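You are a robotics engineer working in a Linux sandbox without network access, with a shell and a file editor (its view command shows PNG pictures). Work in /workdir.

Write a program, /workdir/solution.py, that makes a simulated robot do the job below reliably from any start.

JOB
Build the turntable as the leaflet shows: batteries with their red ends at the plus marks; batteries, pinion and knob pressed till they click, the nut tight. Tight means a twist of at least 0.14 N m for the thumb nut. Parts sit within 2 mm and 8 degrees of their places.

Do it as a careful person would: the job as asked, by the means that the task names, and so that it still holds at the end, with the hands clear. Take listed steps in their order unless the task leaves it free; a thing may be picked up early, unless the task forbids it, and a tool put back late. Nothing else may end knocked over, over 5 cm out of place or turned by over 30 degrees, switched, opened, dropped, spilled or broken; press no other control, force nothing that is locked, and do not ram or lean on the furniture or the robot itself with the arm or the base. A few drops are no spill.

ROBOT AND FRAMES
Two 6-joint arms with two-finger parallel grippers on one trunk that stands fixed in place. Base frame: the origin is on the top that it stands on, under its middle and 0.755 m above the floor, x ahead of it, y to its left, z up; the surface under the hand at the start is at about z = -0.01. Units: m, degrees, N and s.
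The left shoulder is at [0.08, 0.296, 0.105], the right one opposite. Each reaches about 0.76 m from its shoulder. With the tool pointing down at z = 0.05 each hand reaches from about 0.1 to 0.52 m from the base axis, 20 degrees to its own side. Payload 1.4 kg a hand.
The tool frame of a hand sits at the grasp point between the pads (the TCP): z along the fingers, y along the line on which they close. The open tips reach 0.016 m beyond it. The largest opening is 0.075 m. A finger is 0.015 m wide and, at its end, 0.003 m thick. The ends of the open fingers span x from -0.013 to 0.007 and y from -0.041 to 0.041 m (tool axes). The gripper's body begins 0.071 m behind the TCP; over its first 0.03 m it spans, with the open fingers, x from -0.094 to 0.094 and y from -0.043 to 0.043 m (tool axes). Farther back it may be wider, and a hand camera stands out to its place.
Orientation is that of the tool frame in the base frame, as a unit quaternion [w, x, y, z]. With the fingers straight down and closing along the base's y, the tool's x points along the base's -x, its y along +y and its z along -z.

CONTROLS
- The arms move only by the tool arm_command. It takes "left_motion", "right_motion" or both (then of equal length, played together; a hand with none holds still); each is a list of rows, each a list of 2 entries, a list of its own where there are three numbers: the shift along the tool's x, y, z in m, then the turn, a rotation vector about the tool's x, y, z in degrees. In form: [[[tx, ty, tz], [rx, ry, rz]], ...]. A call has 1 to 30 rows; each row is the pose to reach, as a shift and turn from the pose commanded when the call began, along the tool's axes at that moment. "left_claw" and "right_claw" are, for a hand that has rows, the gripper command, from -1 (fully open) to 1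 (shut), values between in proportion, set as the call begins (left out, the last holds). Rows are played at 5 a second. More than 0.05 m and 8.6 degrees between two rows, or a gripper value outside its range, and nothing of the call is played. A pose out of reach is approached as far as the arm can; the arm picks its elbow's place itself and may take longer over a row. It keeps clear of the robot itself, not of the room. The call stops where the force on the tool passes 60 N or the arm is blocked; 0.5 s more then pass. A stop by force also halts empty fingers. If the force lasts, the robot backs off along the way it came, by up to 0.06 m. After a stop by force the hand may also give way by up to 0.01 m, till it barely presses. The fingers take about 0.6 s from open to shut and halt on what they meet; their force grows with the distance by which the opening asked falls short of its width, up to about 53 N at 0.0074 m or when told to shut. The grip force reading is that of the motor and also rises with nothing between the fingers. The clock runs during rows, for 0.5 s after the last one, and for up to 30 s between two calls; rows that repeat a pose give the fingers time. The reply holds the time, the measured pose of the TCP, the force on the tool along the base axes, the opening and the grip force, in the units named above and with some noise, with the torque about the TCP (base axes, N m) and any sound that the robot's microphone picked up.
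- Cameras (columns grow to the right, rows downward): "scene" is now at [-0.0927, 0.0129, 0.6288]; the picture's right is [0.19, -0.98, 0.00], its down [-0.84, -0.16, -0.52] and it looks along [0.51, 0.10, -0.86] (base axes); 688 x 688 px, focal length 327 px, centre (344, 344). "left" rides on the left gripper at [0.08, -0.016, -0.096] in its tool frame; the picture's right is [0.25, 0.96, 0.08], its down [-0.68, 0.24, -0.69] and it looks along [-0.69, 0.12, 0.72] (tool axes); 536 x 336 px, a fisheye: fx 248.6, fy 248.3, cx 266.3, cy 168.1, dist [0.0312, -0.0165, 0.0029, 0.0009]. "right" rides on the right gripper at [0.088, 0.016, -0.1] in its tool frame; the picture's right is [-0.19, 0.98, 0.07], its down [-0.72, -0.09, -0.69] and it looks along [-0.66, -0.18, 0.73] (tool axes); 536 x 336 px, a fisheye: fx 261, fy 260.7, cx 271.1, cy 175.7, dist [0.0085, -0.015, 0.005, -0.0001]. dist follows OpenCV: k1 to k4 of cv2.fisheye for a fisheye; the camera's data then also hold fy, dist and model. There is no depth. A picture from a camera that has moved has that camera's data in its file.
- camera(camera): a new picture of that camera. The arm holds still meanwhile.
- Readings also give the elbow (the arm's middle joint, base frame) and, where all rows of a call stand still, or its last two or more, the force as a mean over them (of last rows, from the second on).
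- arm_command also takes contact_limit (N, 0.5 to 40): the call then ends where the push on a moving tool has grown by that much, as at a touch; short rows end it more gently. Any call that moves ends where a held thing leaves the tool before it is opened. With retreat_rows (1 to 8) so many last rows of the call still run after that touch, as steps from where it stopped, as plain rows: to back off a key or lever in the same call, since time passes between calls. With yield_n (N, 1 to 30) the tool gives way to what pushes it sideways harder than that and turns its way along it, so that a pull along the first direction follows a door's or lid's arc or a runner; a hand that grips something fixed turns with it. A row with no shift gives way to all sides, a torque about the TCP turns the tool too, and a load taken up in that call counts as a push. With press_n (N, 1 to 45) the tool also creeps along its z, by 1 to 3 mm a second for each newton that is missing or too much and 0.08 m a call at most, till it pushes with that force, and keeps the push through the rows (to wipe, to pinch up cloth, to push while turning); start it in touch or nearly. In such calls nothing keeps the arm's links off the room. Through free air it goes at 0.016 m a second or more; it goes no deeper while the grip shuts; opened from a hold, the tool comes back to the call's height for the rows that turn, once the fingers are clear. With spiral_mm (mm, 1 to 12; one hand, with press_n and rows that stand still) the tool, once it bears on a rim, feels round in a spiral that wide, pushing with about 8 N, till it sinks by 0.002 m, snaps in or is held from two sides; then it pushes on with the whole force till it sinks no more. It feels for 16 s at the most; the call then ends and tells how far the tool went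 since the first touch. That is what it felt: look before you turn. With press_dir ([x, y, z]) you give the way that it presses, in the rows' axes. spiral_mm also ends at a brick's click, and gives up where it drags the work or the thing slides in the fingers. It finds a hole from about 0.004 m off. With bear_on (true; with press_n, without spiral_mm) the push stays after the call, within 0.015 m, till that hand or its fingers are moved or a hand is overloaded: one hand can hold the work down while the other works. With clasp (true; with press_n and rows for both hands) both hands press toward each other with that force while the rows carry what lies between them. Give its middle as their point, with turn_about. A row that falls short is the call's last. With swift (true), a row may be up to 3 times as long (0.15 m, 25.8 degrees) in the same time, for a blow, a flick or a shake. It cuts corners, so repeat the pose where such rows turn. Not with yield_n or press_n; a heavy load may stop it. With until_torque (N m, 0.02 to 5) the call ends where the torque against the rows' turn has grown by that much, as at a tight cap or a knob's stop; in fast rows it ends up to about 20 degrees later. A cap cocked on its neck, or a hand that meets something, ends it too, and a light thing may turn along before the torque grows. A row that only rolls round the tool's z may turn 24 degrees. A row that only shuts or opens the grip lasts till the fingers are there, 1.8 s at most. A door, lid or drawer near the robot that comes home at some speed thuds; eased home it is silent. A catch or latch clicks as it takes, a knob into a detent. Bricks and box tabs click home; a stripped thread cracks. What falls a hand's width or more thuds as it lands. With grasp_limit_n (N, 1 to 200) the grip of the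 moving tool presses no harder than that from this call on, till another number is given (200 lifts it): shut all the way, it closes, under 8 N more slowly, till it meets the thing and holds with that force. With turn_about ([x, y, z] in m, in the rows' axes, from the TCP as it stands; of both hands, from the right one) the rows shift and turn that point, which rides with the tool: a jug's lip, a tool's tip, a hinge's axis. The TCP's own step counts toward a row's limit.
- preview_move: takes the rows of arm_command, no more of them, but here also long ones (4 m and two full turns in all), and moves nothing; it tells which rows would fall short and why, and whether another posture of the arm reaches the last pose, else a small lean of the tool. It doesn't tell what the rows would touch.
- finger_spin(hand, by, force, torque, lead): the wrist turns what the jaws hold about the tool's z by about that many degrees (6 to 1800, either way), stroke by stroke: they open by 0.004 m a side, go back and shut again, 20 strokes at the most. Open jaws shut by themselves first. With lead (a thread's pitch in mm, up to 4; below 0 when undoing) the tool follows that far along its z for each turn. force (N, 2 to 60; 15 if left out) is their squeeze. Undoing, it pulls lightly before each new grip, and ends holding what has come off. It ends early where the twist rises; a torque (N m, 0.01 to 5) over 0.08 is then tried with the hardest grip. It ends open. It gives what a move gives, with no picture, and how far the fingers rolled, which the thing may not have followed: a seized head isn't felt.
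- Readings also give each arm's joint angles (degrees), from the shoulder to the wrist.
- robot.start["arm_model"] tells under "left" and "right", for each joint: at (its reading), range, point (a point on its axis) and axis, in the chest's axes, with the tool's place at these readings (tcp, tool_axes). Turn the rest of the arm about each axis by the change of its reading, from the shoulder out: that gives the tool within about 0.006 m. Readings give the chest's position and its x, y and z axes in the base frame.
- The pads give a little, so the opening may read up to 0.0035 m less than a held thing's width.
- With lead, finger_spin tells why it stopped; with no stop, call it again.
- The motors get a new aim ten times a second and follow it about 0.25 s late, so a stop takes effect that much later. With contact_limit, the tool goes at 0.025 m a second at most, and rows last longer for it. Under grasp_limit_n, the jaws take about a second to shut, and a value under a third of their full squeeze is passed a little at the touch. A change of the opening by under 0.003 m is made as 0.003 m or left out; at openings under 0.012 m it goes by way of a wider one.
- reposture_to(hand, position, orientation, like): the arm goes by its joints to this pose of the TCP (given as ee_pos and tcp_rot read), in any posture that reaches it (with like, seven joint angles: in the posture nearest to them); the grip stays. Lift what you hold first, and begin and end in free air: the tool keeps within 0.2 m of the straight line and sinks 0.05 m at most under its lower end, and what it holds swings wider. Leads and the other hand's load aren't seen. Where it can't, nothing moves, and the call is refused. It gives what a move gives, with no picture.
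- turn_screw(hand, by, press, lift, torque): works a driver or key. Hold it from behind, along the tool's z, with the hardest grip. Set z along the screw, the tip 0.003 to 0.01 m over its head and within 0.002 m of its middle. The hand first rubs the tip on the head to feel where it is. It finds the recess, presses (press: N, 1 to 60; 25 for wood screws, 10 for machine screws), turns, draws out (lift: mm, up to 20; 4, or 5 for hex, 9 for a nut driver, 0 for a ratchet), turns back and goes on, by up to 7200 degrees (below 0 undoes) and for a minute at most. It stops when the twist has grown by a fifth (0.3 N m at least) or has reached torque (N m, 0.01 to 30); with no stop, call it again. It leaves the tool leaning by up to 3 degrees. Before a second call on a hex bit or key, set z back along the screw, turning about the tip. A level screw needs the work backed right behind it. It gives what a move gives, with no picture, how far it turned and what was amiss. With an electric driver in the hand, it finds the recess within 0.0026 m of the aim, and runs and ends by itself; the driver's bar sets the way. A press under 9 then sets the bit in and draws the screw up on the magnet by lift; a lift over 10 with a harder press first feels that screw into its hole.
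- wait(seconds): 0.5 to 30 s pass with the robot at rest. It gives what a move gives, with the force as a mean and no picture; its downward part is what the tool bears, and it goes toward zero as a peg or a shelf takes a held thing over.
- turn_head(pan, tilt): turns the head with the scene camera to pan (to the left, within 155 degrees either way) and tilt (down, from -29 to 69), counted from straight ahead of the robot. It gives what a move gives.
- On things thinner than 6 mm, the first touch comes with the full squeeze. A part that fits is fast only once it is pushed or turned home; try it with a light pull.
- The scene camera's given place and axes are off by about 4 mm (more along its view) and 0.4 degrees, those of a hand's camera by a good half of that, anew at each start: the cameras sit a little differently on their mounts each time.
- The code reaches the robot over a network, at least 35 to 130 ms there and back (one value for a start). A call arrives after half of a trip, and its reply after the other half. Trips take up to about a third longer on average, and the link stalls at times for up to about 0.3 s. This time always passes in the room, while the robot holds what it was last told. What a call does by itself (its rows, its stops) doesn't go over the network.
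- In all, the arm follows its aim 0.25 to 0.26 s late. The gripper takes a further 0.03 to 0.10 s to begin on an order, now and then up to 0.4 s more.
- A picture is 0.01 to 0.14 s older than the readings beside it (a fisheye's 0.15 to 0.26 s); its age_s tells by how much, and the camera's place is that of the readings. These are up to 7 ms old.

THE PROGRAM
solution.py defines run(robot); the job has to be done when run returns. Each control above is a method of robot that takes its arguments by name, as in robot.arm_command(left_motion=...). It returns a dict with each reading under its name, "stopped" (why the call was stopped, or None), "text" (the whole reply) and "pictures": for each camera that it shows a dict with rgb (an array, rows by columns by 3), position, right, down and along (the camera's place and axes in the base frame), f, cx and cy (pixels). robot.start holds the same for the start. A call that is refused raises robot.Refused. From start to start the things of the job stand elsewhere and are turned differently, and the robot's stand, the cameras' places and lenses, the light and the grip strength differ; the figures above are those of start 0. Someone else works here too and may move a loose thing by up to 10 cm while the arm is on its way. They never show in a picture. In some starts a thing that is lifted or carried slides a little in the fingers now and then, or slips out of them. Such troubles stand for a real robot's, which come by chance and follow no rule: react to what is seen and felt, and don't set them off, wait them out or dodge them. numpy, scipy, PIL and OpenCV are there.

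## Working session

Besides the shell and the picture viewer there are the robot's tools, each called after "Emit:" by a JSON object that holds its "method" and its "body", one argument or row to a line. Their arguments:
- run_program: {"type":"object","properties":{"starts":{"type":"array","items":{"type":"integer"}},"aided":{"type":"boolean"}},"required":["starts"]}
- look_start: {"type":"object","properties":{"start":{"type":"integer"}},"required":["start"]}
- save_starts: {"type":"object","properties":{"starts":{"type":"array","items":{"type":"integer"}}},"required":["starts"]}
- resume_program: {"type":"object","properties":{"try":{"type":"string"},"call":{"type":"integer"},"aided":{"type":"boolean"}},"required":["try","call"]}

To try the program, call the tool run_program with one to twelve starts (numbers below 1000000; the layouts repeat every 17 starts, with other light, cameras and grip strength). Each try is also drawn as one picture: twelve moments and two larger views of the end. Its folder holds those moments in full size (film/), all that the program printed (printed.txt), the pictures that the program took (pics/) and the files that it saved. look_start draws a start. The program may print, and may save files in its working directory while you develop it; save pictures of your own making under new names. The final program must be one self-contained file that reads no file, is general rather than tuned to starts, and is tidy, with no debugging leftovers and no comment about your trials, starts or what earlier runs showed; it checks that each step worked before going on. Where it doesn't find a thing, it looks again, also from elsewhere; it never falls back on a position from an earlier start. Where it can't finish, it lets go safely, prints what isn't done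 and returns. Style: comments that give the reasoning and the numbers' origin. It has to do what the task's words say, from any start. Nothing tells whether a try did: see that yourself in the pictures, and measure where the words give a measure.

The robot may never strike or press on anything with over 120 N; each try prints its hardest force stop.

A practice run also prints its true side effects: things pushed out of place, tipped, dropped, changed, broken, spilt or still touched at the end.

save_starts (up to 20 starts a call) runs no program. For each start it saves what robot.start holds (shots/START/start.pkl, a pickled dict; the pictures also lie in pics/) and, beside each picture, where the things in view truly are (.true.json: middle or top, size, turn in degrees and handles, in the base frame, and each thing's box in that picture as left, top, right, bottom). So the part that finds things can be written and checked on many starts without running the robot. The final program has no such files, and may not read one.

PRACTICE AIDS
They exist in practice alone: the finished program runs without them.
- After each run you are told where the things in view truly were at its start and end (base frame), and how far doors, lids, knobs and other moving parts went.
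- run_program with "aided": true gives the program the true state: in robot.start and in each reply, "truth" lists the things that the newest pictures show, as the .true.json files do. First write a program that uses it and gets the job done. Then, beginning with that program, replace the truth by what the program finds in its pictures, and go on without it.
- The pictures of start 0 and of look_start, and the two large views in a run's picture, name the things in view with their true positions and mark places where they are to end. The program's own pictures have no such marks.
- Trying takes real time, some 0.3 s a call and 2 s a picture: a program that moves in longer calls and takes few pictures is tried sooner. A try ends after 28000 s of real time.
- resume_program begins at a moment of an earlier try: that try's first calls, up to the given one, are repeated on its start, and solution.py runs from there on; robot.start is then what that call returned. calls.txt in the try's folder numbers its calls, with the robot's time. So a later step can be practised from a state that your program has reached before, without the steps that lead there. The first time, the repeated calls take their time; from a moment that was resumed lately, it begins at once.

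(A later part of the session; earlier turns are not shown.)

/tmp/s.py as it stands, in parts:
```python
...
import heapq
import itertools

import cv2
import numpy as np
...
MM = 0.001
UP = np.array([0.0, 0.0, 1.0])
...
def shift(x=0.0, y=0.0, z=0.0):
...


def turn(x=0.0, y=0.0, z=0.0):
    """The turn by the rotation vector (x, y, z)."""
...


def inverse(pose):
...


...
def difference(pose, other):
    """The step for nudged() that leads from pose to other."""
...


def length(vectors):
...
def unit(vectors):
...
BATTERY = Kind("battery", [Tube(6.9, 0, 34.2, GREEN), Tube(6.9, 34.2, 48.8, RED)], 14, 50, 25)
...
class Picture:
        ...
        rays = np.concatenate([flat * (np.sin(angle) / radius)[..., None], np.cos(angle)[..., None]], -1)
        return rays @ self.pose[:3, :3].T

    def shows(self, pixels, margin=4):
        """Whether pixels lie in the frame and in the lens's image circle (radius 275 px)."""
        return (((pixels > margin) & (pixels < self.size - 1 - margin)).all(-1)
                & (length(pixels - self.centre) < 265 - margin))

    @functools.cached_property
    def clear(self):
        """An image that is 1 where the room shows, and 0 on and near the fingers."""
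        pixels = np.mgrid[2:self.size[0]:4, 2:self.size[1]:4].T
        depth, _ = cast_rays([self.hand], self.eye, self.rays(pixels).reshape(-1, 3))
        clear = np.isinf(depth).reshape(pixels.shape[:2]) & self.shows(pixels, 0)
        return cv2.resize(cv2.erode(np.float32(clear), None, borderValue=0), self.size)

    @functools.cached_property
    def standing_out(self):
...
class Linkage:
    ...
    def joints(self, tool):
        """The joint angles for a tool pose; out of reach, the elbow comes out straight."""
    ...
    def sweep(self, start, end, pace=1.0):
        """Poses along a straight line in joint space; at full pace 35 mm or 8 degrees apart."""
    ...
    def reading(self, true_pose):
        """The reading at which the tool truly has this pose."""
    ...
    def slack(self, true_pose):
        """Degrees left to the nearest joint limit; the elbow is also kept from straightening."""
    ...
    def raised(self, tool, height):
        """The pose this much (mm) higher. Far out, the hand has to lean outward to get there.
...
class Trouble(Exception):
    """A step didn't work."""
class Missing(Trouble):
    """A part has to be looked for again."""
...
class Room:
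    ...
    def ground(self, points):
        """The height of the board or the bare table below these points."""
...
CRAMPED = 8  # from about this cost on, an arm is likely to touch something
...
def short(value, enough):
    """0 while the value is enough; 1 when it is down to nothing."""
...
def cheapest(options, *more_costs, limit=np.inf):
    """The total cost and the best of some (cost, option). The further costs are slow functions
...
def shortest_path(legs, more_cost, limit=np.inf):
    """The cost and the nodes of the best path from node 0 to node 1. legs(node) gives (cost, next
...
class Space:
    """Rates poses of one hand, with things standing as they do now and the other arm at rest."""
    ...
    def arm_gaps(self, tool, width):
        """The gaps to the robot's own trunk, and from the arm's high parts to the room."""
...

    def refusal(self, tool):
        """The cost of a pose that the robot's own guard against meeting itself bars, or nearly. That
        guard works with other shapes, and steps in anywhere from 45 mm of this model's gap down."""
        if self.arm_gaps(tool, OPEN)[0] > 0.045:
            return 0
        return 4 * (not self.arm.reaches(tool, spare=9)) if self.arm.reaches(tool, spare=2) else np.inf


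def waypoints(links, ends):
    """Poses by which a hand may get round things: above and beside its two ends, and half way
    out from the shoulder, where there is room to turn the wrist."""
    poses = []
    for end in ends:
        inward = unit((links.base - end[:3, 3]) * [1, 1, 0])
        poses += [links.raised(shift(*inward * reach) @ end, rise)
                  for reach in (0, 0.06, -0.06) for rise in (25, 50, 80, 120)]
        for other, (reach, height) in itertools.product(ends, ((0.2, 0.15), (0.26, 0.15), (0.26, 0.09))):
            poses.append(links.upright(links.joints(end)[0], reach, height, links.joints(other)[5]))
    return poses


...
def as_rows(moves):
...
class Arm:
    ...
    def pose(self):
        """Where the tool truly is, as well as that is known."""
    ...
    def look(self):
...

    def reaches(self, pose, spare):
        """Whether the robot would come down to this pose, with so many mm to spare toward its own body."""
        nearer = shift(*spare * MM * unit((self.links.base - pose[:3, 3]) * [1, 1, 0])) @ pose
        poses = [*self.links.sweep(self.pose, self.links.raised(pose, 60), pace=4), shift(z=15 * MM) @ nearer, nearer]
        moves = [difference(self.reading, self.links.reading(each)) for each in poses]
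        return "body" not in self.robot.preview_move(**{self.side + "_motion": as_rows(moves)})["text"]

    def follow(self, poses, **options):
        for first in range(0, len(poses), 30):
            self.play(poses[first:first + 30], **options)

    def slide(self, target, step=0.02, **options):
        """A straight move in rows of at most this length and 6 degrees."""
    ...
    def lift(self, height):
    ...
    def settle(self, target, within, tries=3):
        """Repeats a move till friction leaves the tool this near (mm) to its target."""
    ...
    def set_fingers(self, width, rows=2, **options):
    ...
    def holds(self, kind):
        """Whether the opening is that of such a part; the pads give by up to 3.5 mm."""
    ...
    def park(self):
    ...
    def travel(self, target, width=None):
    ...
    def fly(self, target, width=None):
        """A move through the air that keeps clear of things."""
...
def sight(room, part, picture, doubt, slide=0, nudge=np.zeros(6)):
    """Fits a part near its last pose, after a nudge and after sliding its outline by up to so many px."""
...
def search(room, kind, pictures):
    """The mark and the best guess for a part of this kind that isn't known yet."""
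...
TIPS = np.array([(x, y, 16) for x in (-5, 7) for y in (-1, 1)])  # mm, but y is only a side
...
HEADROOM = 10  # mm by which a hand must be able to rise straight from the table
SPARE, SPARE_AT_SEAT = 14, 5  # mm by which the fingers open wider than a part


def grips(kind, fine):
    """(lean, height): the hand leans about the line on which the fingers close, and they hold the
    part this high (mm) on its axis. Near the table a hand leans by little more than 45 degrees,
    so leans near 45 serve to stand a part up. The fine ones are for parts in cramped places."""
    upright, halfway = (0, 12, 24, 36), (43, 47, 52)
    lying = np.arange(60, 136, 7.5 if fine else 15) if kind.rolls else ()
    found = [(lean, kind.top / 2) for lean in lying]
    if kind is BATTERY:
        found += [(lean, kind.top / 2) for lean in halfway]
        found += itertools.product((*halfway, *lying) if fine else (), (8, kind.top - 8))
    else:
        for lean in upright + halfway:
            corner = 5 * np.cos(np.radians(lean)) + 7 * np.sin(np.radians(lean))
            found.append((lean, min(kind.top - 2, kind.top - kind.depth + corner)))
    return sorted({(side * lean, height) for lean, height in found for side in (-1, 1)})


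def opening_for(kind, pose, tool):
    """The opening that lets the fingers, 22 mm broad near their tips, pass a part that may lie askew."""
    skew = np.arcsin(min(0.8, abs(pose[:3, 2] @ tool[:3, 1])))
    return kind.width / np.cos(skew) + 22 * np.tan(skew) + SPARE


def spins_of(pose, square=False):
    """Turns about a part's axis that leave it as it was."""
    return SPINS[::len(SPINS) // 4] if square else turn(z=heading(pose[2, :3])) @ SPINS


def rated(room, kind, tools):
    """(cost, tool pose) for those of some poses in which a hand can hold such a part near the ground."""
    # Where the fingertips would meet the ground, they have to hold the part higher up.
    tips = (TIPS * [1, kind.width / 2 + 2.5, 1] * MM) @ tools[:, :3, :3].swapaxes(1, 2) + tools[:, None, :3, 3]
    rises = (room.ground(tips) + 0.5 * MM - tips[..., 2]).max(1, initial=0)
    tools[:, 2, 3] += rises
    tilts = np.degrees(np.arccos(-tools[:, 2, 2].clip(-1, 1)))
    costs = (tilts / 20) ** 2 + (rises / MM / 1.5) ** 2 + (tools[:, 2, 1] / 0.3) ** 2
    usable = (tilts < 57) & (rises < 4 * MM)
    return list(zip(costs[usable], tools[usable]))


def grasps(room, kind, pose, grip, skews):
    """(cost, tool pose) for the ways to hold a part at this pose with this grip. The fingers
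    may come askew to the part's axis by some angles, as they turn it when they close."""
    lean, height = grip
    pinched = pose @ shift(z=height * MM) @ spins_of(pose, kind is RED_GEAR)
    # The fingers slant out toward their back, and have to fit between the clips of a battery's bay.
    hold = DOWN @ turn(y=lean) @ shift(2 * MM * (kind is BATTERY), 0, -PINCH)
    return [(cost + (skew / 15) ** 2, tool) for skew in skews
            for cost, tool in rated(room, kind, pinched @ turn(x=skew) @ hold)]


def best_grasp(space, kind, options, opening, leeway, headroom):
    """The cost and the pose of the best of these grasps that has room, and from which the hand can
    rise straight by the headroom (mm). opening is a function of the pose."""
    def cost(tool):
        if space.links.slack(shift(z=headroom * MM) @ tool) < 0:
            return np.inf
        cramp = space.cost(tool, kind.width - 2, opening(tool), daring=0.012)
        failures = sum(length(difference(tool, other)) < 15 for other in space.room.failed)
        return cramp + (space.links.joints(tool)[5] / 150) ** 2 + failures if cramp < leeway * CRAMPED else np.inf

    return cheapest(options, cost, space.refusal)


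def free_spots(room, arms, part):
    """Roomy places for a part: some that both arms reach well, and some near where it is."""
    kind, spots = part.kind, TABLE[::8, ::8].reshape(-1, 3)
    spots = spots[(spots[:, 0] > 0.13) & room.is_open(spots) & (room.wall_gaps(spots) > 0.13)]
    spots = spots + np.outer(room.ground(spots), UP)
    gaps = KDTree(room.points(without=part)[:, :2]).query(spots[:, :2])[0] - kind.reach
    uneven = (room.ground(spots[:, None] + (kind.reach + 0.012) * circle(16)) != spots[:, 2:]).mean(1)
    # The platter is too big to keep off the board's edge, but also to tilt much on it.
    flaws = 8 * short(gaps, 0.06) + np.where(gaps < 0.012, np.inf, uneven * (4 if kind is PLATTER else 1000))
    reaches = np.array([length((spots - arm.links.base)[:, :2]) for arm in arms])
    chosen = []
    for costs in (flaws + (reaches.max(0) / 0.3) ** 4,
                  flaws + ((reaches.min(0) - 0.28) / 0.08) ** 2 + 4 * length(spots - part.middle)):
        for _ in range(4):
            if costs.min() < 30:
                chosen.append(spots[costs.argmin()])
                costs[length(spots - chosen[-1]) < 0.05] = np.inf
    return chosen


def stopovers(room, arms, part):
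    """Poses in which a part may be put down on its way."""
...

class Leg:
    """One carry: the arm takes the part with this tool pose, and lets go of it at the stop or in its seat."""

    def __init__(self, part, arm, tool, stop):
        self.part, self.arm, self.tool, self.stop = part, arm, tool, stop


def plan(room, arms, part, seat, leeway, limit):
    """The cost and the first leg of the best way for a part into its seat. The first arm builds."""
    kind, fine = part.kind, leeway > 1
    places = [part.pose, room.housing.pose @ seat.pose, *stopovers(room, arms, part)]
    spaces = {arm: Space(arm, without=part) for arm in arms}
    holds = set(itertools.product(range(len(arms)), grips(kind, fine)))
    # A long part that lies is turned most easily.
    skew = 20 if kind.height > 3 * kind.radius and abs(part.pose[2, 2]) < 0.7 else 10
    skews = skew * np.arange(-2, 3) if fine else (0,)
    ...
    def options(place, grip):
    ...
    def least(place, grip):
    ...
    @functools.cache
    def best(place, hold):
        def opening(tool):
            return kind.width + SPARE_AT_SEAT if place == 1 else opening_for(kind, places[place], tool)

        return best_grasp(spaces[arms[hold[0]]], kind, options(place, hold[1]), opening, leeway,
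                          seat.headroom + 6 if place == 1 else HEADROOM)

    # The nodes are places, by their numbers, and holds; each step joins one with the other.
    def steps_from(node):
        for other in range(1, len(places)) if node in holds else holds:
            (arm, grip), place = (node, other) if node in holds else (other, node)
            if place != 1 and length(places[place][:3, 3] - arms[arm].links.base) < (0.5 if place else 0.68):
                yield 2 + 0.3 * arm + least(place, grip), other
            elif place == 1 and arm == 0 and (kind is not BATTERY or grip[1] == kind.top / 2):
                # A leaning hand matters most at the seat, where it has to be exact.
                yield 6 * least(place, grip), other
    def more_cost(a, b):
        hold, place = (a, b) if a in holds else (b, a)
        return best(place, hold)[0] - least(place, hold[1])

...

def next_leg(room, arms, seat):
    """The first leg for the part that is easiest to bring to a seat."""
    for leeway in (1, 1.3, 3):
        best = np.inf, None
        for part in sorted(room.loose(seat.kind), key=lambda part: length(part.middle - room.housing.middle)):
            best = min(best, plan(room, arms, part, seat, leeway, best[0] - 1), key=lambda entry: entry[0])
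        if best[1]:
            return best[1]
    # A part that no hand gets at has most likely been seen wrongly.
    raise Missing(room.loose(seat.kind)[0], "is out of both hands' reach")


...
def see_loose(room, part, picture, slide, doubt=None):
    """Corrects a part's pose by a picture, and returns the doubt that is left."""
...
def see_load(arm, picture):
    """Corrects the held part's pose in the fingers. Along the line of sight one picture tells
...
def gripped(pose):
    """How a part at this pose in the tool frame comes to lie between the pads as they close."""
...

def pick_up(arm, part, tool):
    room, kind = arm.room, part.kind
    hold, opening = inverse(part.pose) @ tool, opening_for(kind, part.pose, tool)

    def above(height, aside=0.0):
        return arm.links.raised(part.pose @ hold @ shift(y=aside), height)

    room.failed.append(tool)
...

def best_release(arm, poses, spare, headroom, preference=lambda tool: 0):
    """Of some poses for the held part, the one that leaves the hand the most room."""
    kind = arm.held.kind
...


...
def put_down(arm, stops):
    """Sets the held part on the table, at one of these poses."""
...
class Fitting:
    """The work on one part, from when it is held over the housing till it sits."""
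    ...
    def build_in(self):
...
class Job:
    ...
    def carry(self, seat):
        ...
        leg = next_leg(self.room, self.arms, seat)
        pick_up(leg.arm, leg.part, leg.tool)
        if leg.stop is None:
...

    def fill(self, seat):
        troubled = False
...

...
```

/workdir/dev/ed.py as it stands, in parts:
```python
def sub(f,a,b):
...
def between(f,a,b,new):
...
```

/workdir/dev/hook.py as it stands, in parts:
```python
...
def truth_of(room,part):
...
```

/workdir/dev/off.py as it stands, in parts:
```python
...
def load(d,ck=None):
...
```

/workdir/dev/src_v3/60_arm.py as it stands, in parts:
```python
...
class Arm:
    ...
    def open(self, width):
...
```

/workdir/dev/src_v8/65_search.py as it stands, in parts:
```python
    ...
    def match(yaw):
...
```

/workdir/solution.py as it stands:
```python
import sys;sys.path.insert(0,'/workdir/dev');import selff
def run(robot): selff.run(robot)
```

```bash
cd /workdir && python - <<'E'
import glob,re,collections
import numpy as np
D=collections.defaultdict(list)
for f in sorted(glob.glob('runs/0[34]*/log.txt')):
    if int(f[5:8])<36: continue
    kind=None;cur=None
    for l in open(f):
        if l.startswith('CHECKPOINT'):
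            kind=re.match(r'CHECKPOINT (\D+)',l)[1].strip();cur=None
        elif l.startswith('load'): g=l
        elif l.startswith('PECK hover'):
            cur=[f[5:-8]];D[kind].append(cur)
        elif l.startswith('PECK') and cur is not None:
            v=[float(x) for x in re.findall(r'-?\d+\.\d*',l)];cur.append((v[2],v[3],v[4],v[5]))
        elif l.startswith('LOWER') and cur is not None:
            v=[float(x) for x in re.findall(r'-?\d+\.\d*',l)];cur.append('L%.1f'%v[2])
for k,v in D.items():
    n=[sum(isinstance(e,tuple) for e in c) for c in v];print(k,len(v),collections.Counter(n))
    for c,m in zip(v,n):
        if m>1 or (m and c[1][3]>1.6 and k=='battery'): print('   ',*c[:8])
E
```

```text
platter 32 Counter({1: 24, 2: 6, 20: 1, 3: 1})
    036_start1 (-0.02, 0.03, -0.14, 2.4) (0.13, -0.15, -0.19, 2.3) (0.47, -0.38, -0.22, 2.3) (-0.75, 0.51, -0.1, 2.5) (0.48, 0.21, -0.19, 2.4) (0.15, -0.42, -0.2, 2.3) (-0.45, -1.11, -0.21, 2.4)
    039_start0 (0.68, -0.73, -0.52, 2.4) (-0.73, 0.2, -7.1, 0.0) L0.0
    039_start15 (-0.79, -1.5, -0.07, 2.3) (-0.05, 0.56, -7.65, 0.0) L0.3
    042_start29 (0.79, -0.1, -0.48, 2.1) (-0.35, -0.24, -7.1, 0.6) L0.1
    042_start38 (1.34, -0.52, -0.52, 2.5) (-0.93, 0.2, -8.05, 0.0) L0.5
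    047_start52 (0.86, -0.33, -0.22, 2.1) (-0.52, -0.69, -6.57, -0.0) L0.2
    047_start55 (0.65, 0.15, -0.8, 4.0) (1.04, -0.19, -0.44, 2.4) (0.24, 0.07, -6.85, 0.0) L0.4
    047_start56 (-0.06, -1.51, -0.64, 2.2) (0.18, 0.38, -4.84, 0.7) L0.7
speed knob 15 Counter({1: 13, 2: 2})
    039_start12 (-1.01, 0.04, -3.48, 3.3) (0.2, -0.12, -7.31, 0.7) L1.2
    042_start38 (-1.2, -0.16, -3.53, 2.2) (-0.12, -0.48, -6.11, 0.0) L1.4
thumb nut 12 Counter({4: 4, 1: 3, 3: 2, 2: 2, 7: 1})
    037_start1 (0.73, -0.38, -2.52, 3.9) (0.22, -0.31, -0.57, 2.5) (0.11, 1.06, -5.05, 3.8)
    039_start0 (-0.73, 0.02, -2.39, 2.4) (-0.53, -0.54, -0.46, 2.4) (0.11, 0.01, -0.49, 1.8) (-0.17, 0.17, -0.4, 2.4) (1.43, 0.59, 0.71, 2.5) (-0.18, 0.45, -0.71, 2.3) (-0.04, 0.97, -4.4, 3.6)
    042_start48 (-0.16, -0.04, -1.64, 2.3) (0.23, -0.36, -0.54, 2.4) (-1.01, 0.13, -0.55, 2.4) (0.36, 0.97, -5.63, 2.0)
    042_start64 (0.14, 0.2, -1.76, 2.4) (0.09, 0.62, -5.33, 3.2)
    045_start29 (-0.36, -0.03, -2.26, 2.0) (-0.75, -0.15, -0.78, 2.4) (-0.78, 0.13, -0.48, 2.5) (0.94, 0.32, -5.54, 2.5)
    047_start45 (-0.07, 0.95, -1.91, 2.5) (-0.51, -0.17, -0.34, 2.4) (1.81, -0.67, -0.52, 2.4) (-0.18, 1.45, -5.3, 3.5)
    047_start52 (1.28, -0.42, -1.85, 1.9) (0.39, 0.92, -5.31, 0.0)
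    047_start56 (0.04, -0.03, -1.83, 1.9) (0.53, -0.57, -0.82, 3.6) (-0.75, 0.21, -0.48, 2.3) (0.51, 1.66, -5.65, 1.0)
    047_start77 (0.52, 0.33, -1.75, 2.3) (0.23, 0.2, -1.11, 2.4) (0.31, 0.38, -4.82, 3.3)
battery 68 Counter({1: 53, 3: 8, 2: 6, 14: 1})
    039_start0 (1.07, -1.27, -6.36, 1.8) L5.1
    039_start0 (-0.13, 0.17, -2.01, 2.2) (-0.22, 1.19, -0.13, 2.4) (0.47, -0.3, -5.42, 0.9) L5.8
    039_start0 (-1.0, 1.36, -0.71, 2.3) (0.28, -0.15, -5.48, 3.2) L7.1
    039_start12 (1.42, 0.09, -1.79, 2.4) (-0.07, -0.54, -5.78, 1.3) L5.7
    039_start12 (0.69, 2.19, 0.63, 2.4) (0.32, 1.63, 0.19, 2.4) (1.06, -0.26, -5.15, -0.0) L5.0
    039_start13 (1.08, -0.06, -2.0, 2.1) (-0.66, 2.39, -0.34, 2.3) (-0.1, -0.33, -5.32, 1.2) L6.4
    039_start24 (0.23, 0.06, -6.43, 2.5) L1.7
    039_start24 (0.32, -0.16, -2.03, 2.2) (-0.38, 1.29, 0.32, 2.3) (0.57, -0.94, -5.58, 0.0) L3.6
    039_start24 (-1.13, 0.66, -2.68, 3.5) (0.88, -1.13, -6.4, -0.0) L1.9
    039_start3 (0.77, 0.4, -1.26, 2.4) (-0.26, 2.03, 0.12, 2.3) (0.34, -0.66, -5.49, -0.0) L4.3
    039_start31 (0.0, 0.07, -5.1, 2.0) L6.8
    039_start43 (-0.22, -0.51, -3.4, 3.4) (-0.31, 1.8, -1.63, 1.8) (0.75, -0.92, -6.22, 1.7) L4.5
    039_start43 (0.57, -0.54, -3.83, 3.8) (-0.28, 0.72, -2.0, 2.4) (0.22, -0.61, -5.99, 1.3) L5.2
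    039_start43 (-0.18, 0.61, -1.99, 2.2) (0.25, 0.34, -4.94, 2.1) L6.6
    042_start41 (0.26, -0.27, -4.47, 2.6) L7.3
    042_start41 (0.46, -0.65, -5.68, 1.7) L5.9
    042_start48 (0.35, -0.54, -4.63, 2.0) L6.5
    042_start48 (0.03, -0.97, -6.01, 2.0) L4.8
    042_start48 (-0.08, -0.46, -4.26, 2.7) L7.1
    042_start64 (-0.2, 0.72, -1.7, 2.3) (0.22, 1.05, -0.5, 2.5) (0.23, -0.12, -5.42, 1.5) L6.3
    047_start45 (0.68, 0.32, -0.77, 2.3) (0.02, -0.79, -5.68, 1.4) L5.9
    047_start45 (-0.36, 0.51, -4.42, 2.2) L7.3
    047_start45 (0.95, -0.36, -5.49, 2.2) L6.3
    047_start46 (-0.12, 0.39, -5.46, 1.8) L5.7
    047_start55 (0.76, -0.58, -5.56, 2.0) L5.4
    047_start55 (0.76, -0.52, -5.91, 1.7) L4.8
    047_start56 (0.39, 0.36, -5.72, 3.1) L5.4
    047_start56 (-0.15, -0.15, -5.56, 2.0) L5.4
    047_start57 (0.48, 1.34, -0.23, 2.3) (0.17, -0.56, -6.03, 1.1) L5.1
    047_start58 (0.21, -0.84, -3.54, 3.7) (0.29, -2.16, -1.41, 1.9) (0.98, -0.73, 0.55, 2.0) (0.3, -0.11, -0.28, 2.3) (-0.37, -0.32, -0.73, 2.2) (-0.84, 0.01, -0.32, 2.4) (-0.86, -0.1, -0.87, 2.4)
    047_start58 (1.46, 1.13, 2.2, 2.0) L14.3
    047_start58 (2.7, 2.55, 2.73, 3.6) L14.9
    047_start77 (0.12, -0.36, -5.44, 2.0) L5.9
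motor 21 Counter({1: 12, 2: 9})
    039_start13 (-0.19, -0.01, -2.28, 2.5) (0.82, -0.31, -6.89, 0.0) L0.7
    039_start15 (-0.78, 1.07, -0.08, 2.4) (0.67, -0.32, -7.84, 0.0) L0.7
    039_start24 (0.37, 0.05, -2.67, 1.7) (1.16, -0.35, -7.92, 0.0) L1.3
    039_start3 (0.36, -0.03, -2.47, 2.1) (1.22, -0.14, -4.81, 3.6) L4.7 L4.9 L5.0 L5.2 L5.2
    042_start41 (-0.38, 0.62, -1.26, 2.4) (1.23, -0.29, -7.46, -0.0) L2.2
    042_start48 (0.73, 0.03, -2.23, 2.4) (-0.23, 0.83, -5.93, 0.0) L1.7
    042_start64 (-0.85, 0.85, -0.3, 2.4) (0.84, -1.12, -5.57, 0.0) L-0.3
    047_start55 (-1.31, 0.71, 0.61, 2.4) (1.34, -0.92, -8.47, 0.0) L-0.7
    047_start57 (0.89, 0.28, -1.39, 2.0) (-0.25, 0.51, -5.76, 0.0) L1.4
pinion 17 Counter({1: 8, 2: 6, 3: 3})
    039_start0 (-0.64, 0.45, -0.55, 2.3) (-0.3, 0.06, -6.6, 0.0) L0.8
    039_start24 (-0.55, 0.44, -3.48, 3.5) (-0.37, -0.01, -1.39, 2.5) (-0.13, -0.36, -5.39, 0.0) L0.8
    039_start31 (-0.83, 0.28, -3.01, 3.4) (-0.2, 0.27, -0.74, 2.0) (-0.07, 0.39, -5.8, 0.9) L0.6
    042_start29 (-1.05, 0.91, -1.98, 2.3) (-1.05, 0.13, -6.66, 0.0) L0.2
    042_start41 (-0.45, 0.22, -1.63, 1.9) (-0.6, 0.56, -5.68, 0.0) L0.6
    042_start48 (0.16, 0.38, -1.05, 2.3) (0.55, -0.21, -6.35, 0.0) L0.7
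    042_start64 (0.48, 0.15, -1.75, 2.4) (0.29, -0.39, -6.42, 0.9) L0.2
    047_start57 (0.65, -0.09, -1.9, 2.3) (-0.03, 0.01, -5.74, 0.0) L0.7
    047_start77 (0.57, -0.4, -2.02, 2.4) (-0.43, -0.09, -0.04, 2.5) (-0.54, 0.46, -5.05, -0.0) L1.0
blue gear 17 Counter({1: 14, 2: 3})
    042_start48 (1.15, -1.32, 1.25, 2.4) (-0.04, 0.09, -5.17, -0.0) L0.5
    042_start64 (0.28, 1.79, 1.43, 2.4) (0.15, 0.18, -5.66, 1.5) L0.6
    047_start55 (0.45, 0.1, 1.9, 2.3) (-0.07, -0.04, -5.48, 0.7) L0.4
yellow gear 16 Counter({1: 9, 2: 7})
    039_start12 (-0.65, 0.02, -1.75, 1.8) (0.11, -0.1, -6.49, 1.5) L0.4
    039_start15 (-0.27, -1.21, -1.09, 2.4) (-0.05, -0.13, -5.73, -0.0) L0.7
    039_start24 (-0.36, -0.4, -2.22, 2.2) (-0.13, -0.1, -5.84, 0.6) L0.4
    042_start29 (0.25, 0.26, -2.4, 4.0) (0.35, -0.03, -6.61, 0.8) L-0.1
    042_start64 (1.87, 0.93, -2.29, 3.9) (0.07, 0.37, -5.64, 0.0) L0.3
    047_start55 (-0.64, 0.59, -1.47, 2.4) (-0.09, 0.07, -6.17, -0.0) L0.5
    047_start56 (-0.08, 0.77, -1.85, 2.4) (0.01, 0.23, -6.78, 0.0) L0.1
red gear 16 Counter({1: 12, 2: 4})
    039_start12 (-0.21, -0.16, -1.49, 2.4) (0.19, -0.33, -7.42, 0.0) L29.6 L6.4 L-0.8
    042_start48 (-0.91, -0.51, 0.01, 2.4) (0.82, 0.07, -4.91, 0.0) L-0.4
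    047_start45 (1.65, 0.68, -0.13, 2.5) (-0.15, 0.55, -6.54, 0.0) L29.8 L5.9 L-1.0
    047_start56 (-0.85, 0.17, -0.39, 2.3) (-0.03, 0.1, -7.38, 0.0) L29.4 L3.6 L-0.4
ball post 59 Counter({1: 54, 2: 5})
    039_start31 (0.14, -0.54, -3.19, 1.8) (-0.4, 0.05, -5.83, 0.0) L1.1
    042_start29 (-0.59, -0.25, -2.92, 3.9) (0.62, 0.06, -7.63, 0.0) L-0.8
    042_start64 (-0.78, 1.22, -0.09, 2.5) (0.44, -0.25, -5.53, 0.0) L0.2
    042_start64 (-0.05, 2.13, -0.61, 2.4) (1.47, -0.25, -4.77, 0.0) L0.1
    047_start57 (-1.48, -0.01, -2.15, 2.5) (-0.6, 0.03, -5.5, 0.0) L0.3
```

```bash
cd /workdir && for d in runs/047*; do echo $d; grep "TROUBLE" $d/log.txt | cut -c1-110 | sort | uniq -c; done; grep -l "left the tool" runs/0*/log.txt | while read f; do echo $f $(grep -c "left the tool" $f); done; grep -h "slid?" runs/047*/log.txt | wc -l
```

```text
runs/047_start45
      1 TROUBLE there is no free way for the hand
runs/047_start46
      1     log('TROUBLE', trouble); on_trouble()
      2 TROUBLE a thumb nut isn't to be seen
      7 TROUBLE the thumb nut is out of both hands' reach
      1 TROUBLE the thumb nut isn't where it was
runs/047_start49
      1     log('TROUBLE', trouble); on_trouble()
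      7 TROUBLE the battery is out of both hands' reach
      3 TROUBLE the battery isn't where it was
runs/047_start52
      1 TROUBLE the pinion isn't where it was
runs/047_start55
      1 TROUBLE the speed knob isn't where it was
runs/047_start56
      1 TROUBLE the motor isn't where it was
runs/047_start57
      1 TROUBLE the pinion isn't where it was
runs/047_start58
      1     log('TROUBLE', trouble); on_trouble()
      7 TROUBLE a battery isn't to be seen
      1 TROUBLE stopped in row 8 (left hand): the held thing left the tool; the commanded pose is now the measured one
      1 TROUBLE the battery is out of both hands' reach
      1 TROUBLE the battery isn't where it was
runs/047_start77
runs/039_start13/log.txt 4
runs/047_start58/log.txt 2
383
```

```bash
cd /workdir && cat dev/sm.py; for d in 55 57 45 56 77 52; do grep -A1 "slid?" runs/047_start$d/log.txt | grep "^load" | grep "\[ *-\?0\. \+-\?0\. \+-\?0\. \+-\?0\. \+-\?0\. \+-\?0\. *\]" | sed "s/^/$d /" | cut -c1-150; done
```

```text
# compact summary of a run's log: one line a leg
import sys,re,glob
def nums(s): return [float(x) for x in re.findall(r'-?\d+\.?\d*(?:e-?\d+)?',s)]
for d in sum([sorted(glob.glob('/workdir/runs/'+a+('' if 'start' in a else '_*'))) for a in sys.argv[1:]],[]):
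    print('==',d.split('/')[-1]);o=[];pecks=0;sup=[];hs=[];last=None
    def flush():
        global o,pecks,sup,hs
        if o: print(*o,*([f'load{min(sup):.2f}'] if sup else []),*([f'hous{min(hs):.2f}'] if hs else []))
        o=[];pecks=0;sup=[];hs=[]
    for l in open(d+'/log.txt'):
        l=l.rstrip()
        if l.startswith('CHECKPOINT'): flush();m=re.match(r'CHECKPOINT (.*) (\d+) t (\S+) cpu (\d+)',l);o=[m[1],'#'+m[2]];last=l
        elif l.startswith('FIND') and not re.search(r'[a-z] 0 0\.[6-9]',l): o.append(' '.join(l.split('[')[0].split()[1:])+';')
        elif l.startswith('loose'): o.append('m'+l.split()[-1][1:])
        elif l.startswith('at grasp'): o.append('g')
        elif l.startswith('ends'): o.append('ends%.1f/%.1f'%tuple(nums(l.replace('float32','').replace('float64',''))[:2]))
        elif l.startswith('release'): o.append('rel'+l.split()[1])
        elif l.startswith('PECK ['): pecks+=1
        elif l.startswith(('LOWER','TROUBLE','NUT','SEAT')):
            if pecks: o.append(f'P{pecks}');pecks=0
            if l[0]=='L': o.append(f'low{nums(l)[2]:.1f}')
            elif l[0]=='S': n=nums(l);o.append(f'SEAT{n[2]:.1f}/{n[-2]}')
            elif l[0]=='N': o.append('n')
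            else: o.append(l[:90])
        elif l.startswith('load'): sup.append(nums(l)[-2])
        elif l.startswith('housing'): hs.append(nums(l)[-2])
        elif l.startswith('down'): o.append(f'down{nums(l)[2]:.1f}')
        elif l.startswith(('TIGHT','BUILT','Traceback','NOTE')): o.append(l[:120])
        elif 'heard' in l: o.append('<'+l.split('heard:')[1].strip()[:30]+' F'+str(nums(l.split(' F ')[1])[2])+'>')
        elif 'out of reach,' in l: o.append('OOR'+l.split()[0])
        elif 'leant' in l: o.append('LEANT'+l.split()[0])
    flush();print(last)
55 load battery [24.51 -0.15 -2.64] [-0.86 -0.    0.51] [0. 0. 0. 0. 0. 0.] 0.82 99
55 load ball post [-1.67 -0.01 38.26] [ 0.05 -0.   -1.  ] [0. 0. 0. 0. 0. 0.] 0.69 32
57 load ball post [ 2.18  1.04 38.42] [-0.04 -0.01 -1.  ] [0. 0. 0. 0. 0. 0.] 0.5 30
45 load battery [20.38  0.63 28.8 ] [-0.88  0.   -0.48] [0. 0. 0. 0. 0. 0.] 0.76 82
56 load motor [-0.97  0.54 28.37] [-0.07  0.   -1.  ] [0. 0. 0. 0. 0. 0.] 0.86 57
77 load pinion [ 2.05  0.27 20.44] [-0.26 -0.   -0.96] [0. 0. 0. 0. 0. 0.] 0.74 34
77 load pinion [ 4.59  0.04 17.31] [-0.3  -0.   -0.95] [0. 0. 0. 0. 0. 0.] 0.86 35
77 load ball post [-2.85  0.2  36.86] [ 0.06  0.   -1.  ] [0. 0. 0. 0. 0. 0.] 0.59 49
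52 load battery [22.29  0.82 10.09] [-1.   -0.    0.02] [0. 0. 0. 0. 0. 0.] 0.81 58
52 load ball post [ 3.25  0.2  39.36] [-0.1  -0.   -0.99] [0. 0. 0. 0. 0. 0.] 0.64 56
52 load speed knob [ 5.91 -0.05 21.  ] [-0.51  0.   -0.86] [0. 0. 0. 0. 0. 0.] 1.0 36
```

```bash
cd /workdir && cat dev/ed.py dev/tp.py; python - <<'E'
import pickle
D=pickle.load(open('/workdir/runs/043_start29/self.pkl','rb'))
for t in sorted({d[1] for d in D},key=len)[-2:]: print(t)
E
grep -h "preview" runs/047*/log.txt | sed 's/.*(row [0-9]*: \([^;]*\);.*/\1/;s/.*preview //' | sort | uniq -c | sort -rn | head; grep -B12 -A3 "no free way" runs/047_start45/log.txt | cut -c1-200
```

```text
def sub(f,a,b):
    f=f if '/' in f else [g for g in __import__('glob').glob('/workdir/src/*.py') if f in g][0]
    s=open(f).read();assert a in s,(f,a);open(f,'w').write(s.replace(a,b))
def between(f,a,b,new):
    f=f if '/' in f else [g for g in __import__('glob').glob('/workdir/src/*.py') if f in g][0]
    s=open(f).read();i=s.index(a);j=s.index(b,i+1) if b else len(s);open(f,'w').write(s[:i]+new+s[j:])
import sys;sys.path.insert(0,'/workdir/dev')
from off import *
for d in sys.argv[1:]:
    st=pickle.load(open(f'/tmp/room{d}.pkl','rb'));room=st['room'];arms=st['arms'];t0=time.time();o=[]
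    for a in arms: a.reading=a.links.reading(a.rest);a.reaches=lambda t:True
    for seat in leaflet_steps([-1]*3):
        s=seat.kind.name[:4].upper()
        for i in range(4):
            t1=time.time()
            try: g=next_leg(room,arms,seat)
            except Trouble as e: s+=' FAIL';part=room.loose(seat.kind)[0];s+=str((part.middle*1e3).round());break
            part=g.part;t=g.tool;w=opening_for(part.kind,part.pose,t);c=Space(g.arm,part).cost(t,w)
            s+=f' {g.arm.side[0]}{angle_between(t[:3,2],-part.pose[:3,2]):.0f}'+(f'(c{c:.0f} t{angle_between(t[:3,2],-UP):.0f} w{w:.0f})' if c>2 or t[2,2]>-.99 else '')+(f'[{time.time()-t1:.0f}s]' if time.time()-t1>4 else '')
            if g.stop is None: break
            part.pose=g.stop
        part.seat=seat.pose;room.place(room.housing,room.housing.pose)
        if s[4:]!=' l0': o.append(s)
    print(d,round(time.time()-t0),'; '.join(o))
right hand would fall short: row 7, 8, 9, 10, 11, 12, 13, 14, 15, 16, 17, 18, 19, 20, 21, 22, 23, 24, 25 (row 7: the arm would meet the robot's body; short by 0.004 m and 1.0 degrees; no clear posture reaches the last pose from here; it does with the tool turned by [-12.0, 2.0, -9.0] degrees about the base axes)
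right hand would fall short: row 7, 8, 9, 10, 11, 12, 13, 14, 15, 16, 17, 18, 19, 20, 21, 22, 23, 24, 25, 26 (row 7: the arm would meet the robot's body; short by 0.003 m and 0.0 degrees; no clear posture reaches the last pose from here; it does with the tool turned by [27.0, 5.0, 12.0] degrees about the base axes)
   8050 every row is in reach
   1661 the arm would meet the other arm
    697 the arm would meet the robot's body
    214 joint 6 at its end (1 is at the shoulder)
     16 joint 4 at its end (1 is at the shoulder)
      2 joint 4, 6 at its end (1 is at the shoulder)
  #617 preview left hand would fall short: row 3, 4, 5 (row 3: the arm would meet the other arm; short by 0.013 m and 2.0 degrees; no clear posture reaches the last pose from here; it does with the to
  #618 preview left hand would fall short: row 3, 4, 5 (row 3: the arm would meet the other arm; short by 0.013 m and 2.0 degrees; no clear posture reaches the last pose from here; it does with the to
  #619 preview every row is in reach
  #620 preview every row is in reach
  #621 preview every row is in reach
  #622 preview every row is in reach
  #623 preview every row is in reach
  #624 preview every row is in reach
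plan motor [ 183.31 -160.42   17.58] 2.4 [[183.0, -160.0, 2.0], (0, 0.0, 18.0), [332.0, 216.0, 10.0]]
way 1 0
way 0.5 0
way 0.2 0
TROUBLE there is no free way for the hand
  #625 t539.9 l 4 [ -1.9  -3.2 -39.9]  -> [212.7 163.6 117. ] F [0.5, 0.8, -1.2] w 19.4 0.1  
CHECKPOINT motor 625 t 539.9 cpu 149 05:46:17
  #626 preview every row is in reach
```

```bash
cd /workdir && cat > /tmp/e.py <<'E'
import sys;sys.path.insert(0,'/workdir/dev')
from ed import *
sub('00_head','import itertools\n','import itertools\nimport re\n')
between('60_arm','    def reaches(','    def follow(','''    def spare(self, pose, width):
        """How much nearer (mm, up to 16) than this pose the robot would let the hand come to its column."""
        # The answer depends on where the other arm is, and much on the opening.
        self.other.park()
        if not self.held and abs(self.width - width) > 3:
            self.fly(self.rest, width)
        inward = unit((self.links.base - pose[:3, 3]) * [1, 1, 0])
        way = self.links.sweep(self.pose, self.links.raised(pose, 60), pace=4)[-12:]
        poses = way + [shift(*(gap * inward + rise * UP) * MM) @ pose for gap in range(0, 17, 2) for rise in (15, 0)]
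        rows = as_rows([difference(self.reading, self.links.reading(each)) for each in poses])
        reply = self.robot.preview_move(**{self.side + "_motion": rows})
        barred = re.search(r"row (\\d+): the arm would meet", reply["text"])
        return (int(barred[1]) - 3 - len(way)) // 2 * 2 if barred else 16

''')
between('55_space','    def refusal(','def waypoints(','''    def refusal(self, tool, width):
        """The cost of a pose that the robot's own guard against meeting itself bars, or nearly. That
        guard works with other shapes, and steps in anywhere from 45 mm of this model's gap down."""
        spare = self.arm.spare(tool, width) if self.arm_gaps(tool, width)[0] < 0.045 else np.inf
        return 8 * short(spare, 16) if spare >= 0 else np.inf


''')
between('80_plan','def grips(','def spins_of(','''def grips(kind, fine):
    """(lean, height): the hand leans about the line on which the fingers close, and they hold the
    part this high (mm) on its axis. Near the table a hand leans by little more than 45 degrees,
    so leans near 45 serve to stand a part up. The fine ones are for parts in cramped places."""
    upright, halfway = (0, 12, 18, 24, 30, 36) if fine else (0, 12, 24, 36), (43, 47, 52)
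    lying = np.arange(60, 136, 7.5 if fine else 15) if kind.rolls else ()
    found = [(lean, kind.top / 2) for lean in lying]
    if kind is BATTERY:
        found += [(lean, kind.top / 2) for lean in halfway]
        found += itertools.product((*halfway, *lying) if fine else (), (8, kind.top - 8))
    else:
        for lean in upright + halfway:
            corner = 5 * np.cos(np.radians(lean)) + 7 * np.sin(np.radians(lean))
            found.append((lean, min(kind.top - 2, kind.top - kind.depth + corner)))
    return sorted({(side * lean, height) for lean, height in found for side in (-1, 1)})


def opening_for(kind, pose, tool):
    """The least opening that lets the fingers, 22 mm broad near their tips, pass a part that may lie askew."""
    skew = np.arcsin(min(0.8, abs(pose[:3, 2] @ tool[:3, 1])))
    return kind.width / np.cos(skew) + min(22, kind.top) * np.tan(skew)


''')
sub('80_plan',"SPARE, SPARE_AT_SEAT = 14, 5  #","SPARE, SPARE_IF_CRAMPED, SPARE_AT_SEAT = 14, 10, 5  #")
between('80_plan','def rated(','def grasps(','''def ground_rises(room, tools, width):
    """How much higher (mm) tool poses have to be for the fingertips to clear the ground at this opening."""
    tips = (TIPS * [1, width / 2 + 2.5, 1] * MM) @ tools[..., :3, :3].swapaxes(-1, -2) + tools[..., None, :3, 3]
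    return ((room.ground(tips) - tips[..., 2]) / MM + 0.5).max(-1, initial=0)


def rated(room, kind, tools):
    """(cost, tool pose) for those of some poses in which a hand can hold such a part near the ground."""
    # Where the fingertips would meet the ground, they have to hold the part less deeply.
    rises, rolls = ground_rises(room, tools, kind.width), tools[:, 2, 1]
    tools[:, 2, 3] += rises * MM
    losses = rises / np.sqrt(1.001 - rolls ** 2)
    tilts = np.degrees(np.arccos(-tools[:, 2, 2].clip(-1, 1)))
    costs = (tilts / 20) ** 2 + (losses / 1.5) ** 2 + (rolls / 0.3) ** 2
    usable = (tilts < 57) & (losses < 4)
    return list(zip(costs[usable], tools[usable]))


''')
between('80_plan','def best_grasp(','def free_spots(','''def best_grasp(space, kind, options, opening, leeway, headroom, ask=True):
    """The cost and the pose of the best of these grasps that has room, and from which the hand can
    rise straight by the headroom (mm). opening is a function of the pose. The robot may be asked, too."""
    def cost(tool):
        if space.links.slack(shift(z=headroom * MM) @ tool) < 0:
            return np.inf
        cramp = space.cost(tool, kind.width - 2, opening(tool), daring=0.012)
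        failures = sum(length(difference(tool, other)) < 15 for other in space.room.failed)
        return cramp + (space.links.joints(tool)[5] / 150) ** 2 + failures if cramp < leeway * CRAMPED else np.inf

    return cheapest(options, cost, lambda tool: ask and space.refusal(tool, opening(tool)))


''')
between('80_plan','class Leg:','def plan(','''class Leg:
    """One carry: the arm takes the part with this tool pose and opening, and brings it to the stop or its seat."""

    def __init__(self, part, arm, tool, opening, stop):
        self.part, self.arm, self.tool, self.opening, self.stop = part, arm, tool, opening, stop


''')
between('80_plan','    @functools.cache\n    def best(place','    # The nodes are places','''    def opening(place, tool):
        spare = SPARE_AT_SEAT if place == 1 else SPARE_IF_CRAMPED if fine and place == 0 else SPARE
        return opening_for(kind, places[place], tool) + spare

    @functools.cache
    def best(place, hold, ask):
        return best_grasp(spaces[arms[hold[0]]], kind, options(place, hold[1]), functools.partial(opening, place),
                          leeway, seat.headroom + 6 if place == 1 else HEADROOM, ask)

''')
between('80_plan','        return best(place, hold)[0]','def next_leg(','''        return best(place, hold, place == 0 and hold in asked)[0] - least(place, hold[1])

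    # Asking the robot takes time, so it is only asked about the first grasp of the way that leads.
    asked = set()
    cost, path = shortest_path(steps_from, more_cost, limit)
    while path and path[1] not in asked:
        asked.add(path[1])
        cost, path = shortest_path(steps_from, more_cost, limit)
    log('plan', kind.name, part.middle * 1e3, leeway, round(cost, 1), [(n[0], *np.round(n[1]).tolist()) if n in holds else (places[n][:3, 3] * 1e3).round().tolist() for n in path])
    if not path:
        return np.inf, None
    _, tool = best(0, path[1], True)
    log('first grasp', round(_, 1), 'z', tool[:3, 2], 'y', tool[:3, 1], round(opening(0, tool)))
    return cost, Leg(part, arms[path[1][0]], tool, opening(0, tool), None if path[2] == 1 else places[path[2]])


''')
between('80_plan','    for leeway in (1, 1.3, 3):','        for part in sorted','''    # Easy ways, even with a stop, cost under 14. Else a closer look at all grips is worth its time.
    for leeway, limit in ((1, 15), (1.3, np.inf), (3, np.inf)):
        best = limit, None
''')
between('85_handle','def pick_up(','def best_release(','''def reach_for(leg):
    """Brings the open fingers round the part. Returns the tool's pose for the grip."""
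    arm, part, room = leg.arm, leg.part, leg.arm.room
    hold = inverse(part.pose) @ leg.tool

    def above(height, aside=0.0):
        return arm.links.raised(part.pose @ hold @ shift(y=aside), height)

    # A view from the side and one from straight above cross at the part, and so give its height.
    space = Space(arm)
    _, side_view = cheapest([(height / 60 + 0.05 / abs(y), above(height, y))
                             for height in (60, 80) for y in (-0.05, 0.05, -0.03, 0.03)],
                            lambda view: space.cost(view, leg.opening, enough=0.02), limit=CRAMPED)
    arm.travel(above(60) if side_view is None else side_view, leg.opening)
    doubt = see_loose(room, part, arm.look(), 20)
    arm.travel(above(40))
    doubt = see_loose(room, part, arm.look(), 6, doubt)
    # The lower finger of a rolled hand meets the ground the earlier, the wider the hand is open.
    rise = ground_rises(room, leg.tool, leg.opening)
    for _ in range(3):
        arm.settle(above(rise + 10 + part.kind.depth / 2), 1)
        # A last correction sideways would let the hand sag, so the way ends going down.
        for height in (4, 0):
            arm.slide(above(rise + height))
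        part.pose = sight(room, part, arm.look(), doubt).pose
        log('at grasp', difference(above(rise), arm.pose), round(rise, 1)); truth_of(room, part)
        miss = length(difference(above(rise), arm.pose)[:3] * [1, 0.7, 1])
        if miss < 2.3:
            break
    # Fingers that closed from farther off would flick the part away.
    if miss > 5:
        raise Trouble(f"the hand doesn't get down to the {part.kind.name}")
    return above(0)


def pick_up(leg):
    arm, part, room, kind = leg.arm, leg.part, leg.arm.room, leg.part.kind
    room.failed.append(leg.tool)
    tool = reach_for(leg)
    if max(abs(tool[2, 1]), abs(tool[:3, 1] @ part.pose[:3, 2])) > 0.15:
        # Rolled or askew, the hand closes step by step, so that it has time to sink and the part to turn.
        for width in np.arange(kind.width + 1, leg.opening - 3, 4)[::-1]:
            arm.slide(shift(z=(ground_rises(room, leg.tool, width) - 1.5) * MM) @ tool, width=width)
    arm.set_fingers(0, rows=5)
    if arm.width > kind.width + 2:
        # The fingertips may have caught a wider step just below.
        arm.set_fingers(leg.opening, rows=3)
        arm.slide(shift(z=3 * MM) @ tool)
        arm.set_fingers(0, rows=5)
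    if not arm.holds(kind):
        arm.set_fingers(leg.opening)
        raise Missing(part)
    room.failed.pop()
    arm.held = part
    arm.grip = arm.first_grip = gripped(inverse(arm.pose) @ part.pose)
    arm.lift(50)
    see_load(arm, arm.look())


''')
between('95_run','        pick_up(leg.arm, leg.part, leg.tool)','    def fill(','''        pick_up(leg)
        if leg.stop is not None:
            put_down(leg.arm, [leg.stop])
        elif ground_rises(self.room, leg.tool, leg.opening) > 1.5:
            # The ground has kept the fingers from a deep grip, and at the seat the part might twist out of it.
            put_down(leg.arm, stopovers(self.room, self.arms, leg.part))
        else:
            Fitting(leg.arm, seat).build_in()
        return leg.part.seat is not None

''')
E
python /tmp/e.py && python dev/build.py /tmp/s.py; ls /tmp/room*.pkl
```

```text
undefined set() unused set()
unused in outline {'eye'}
2247 lines
/tmp/room033_start1.pkl
/tmp/room034_start1.pkl
/tmp/room12.pkl
/tmp/room15.pkl
/tmp/room18.pkl
/tmp/room20.pkl
/tmp/room23.pkl
/tmp/room26.pkl
/tmp/room34.pkl
/tmp/room47.pkl
```

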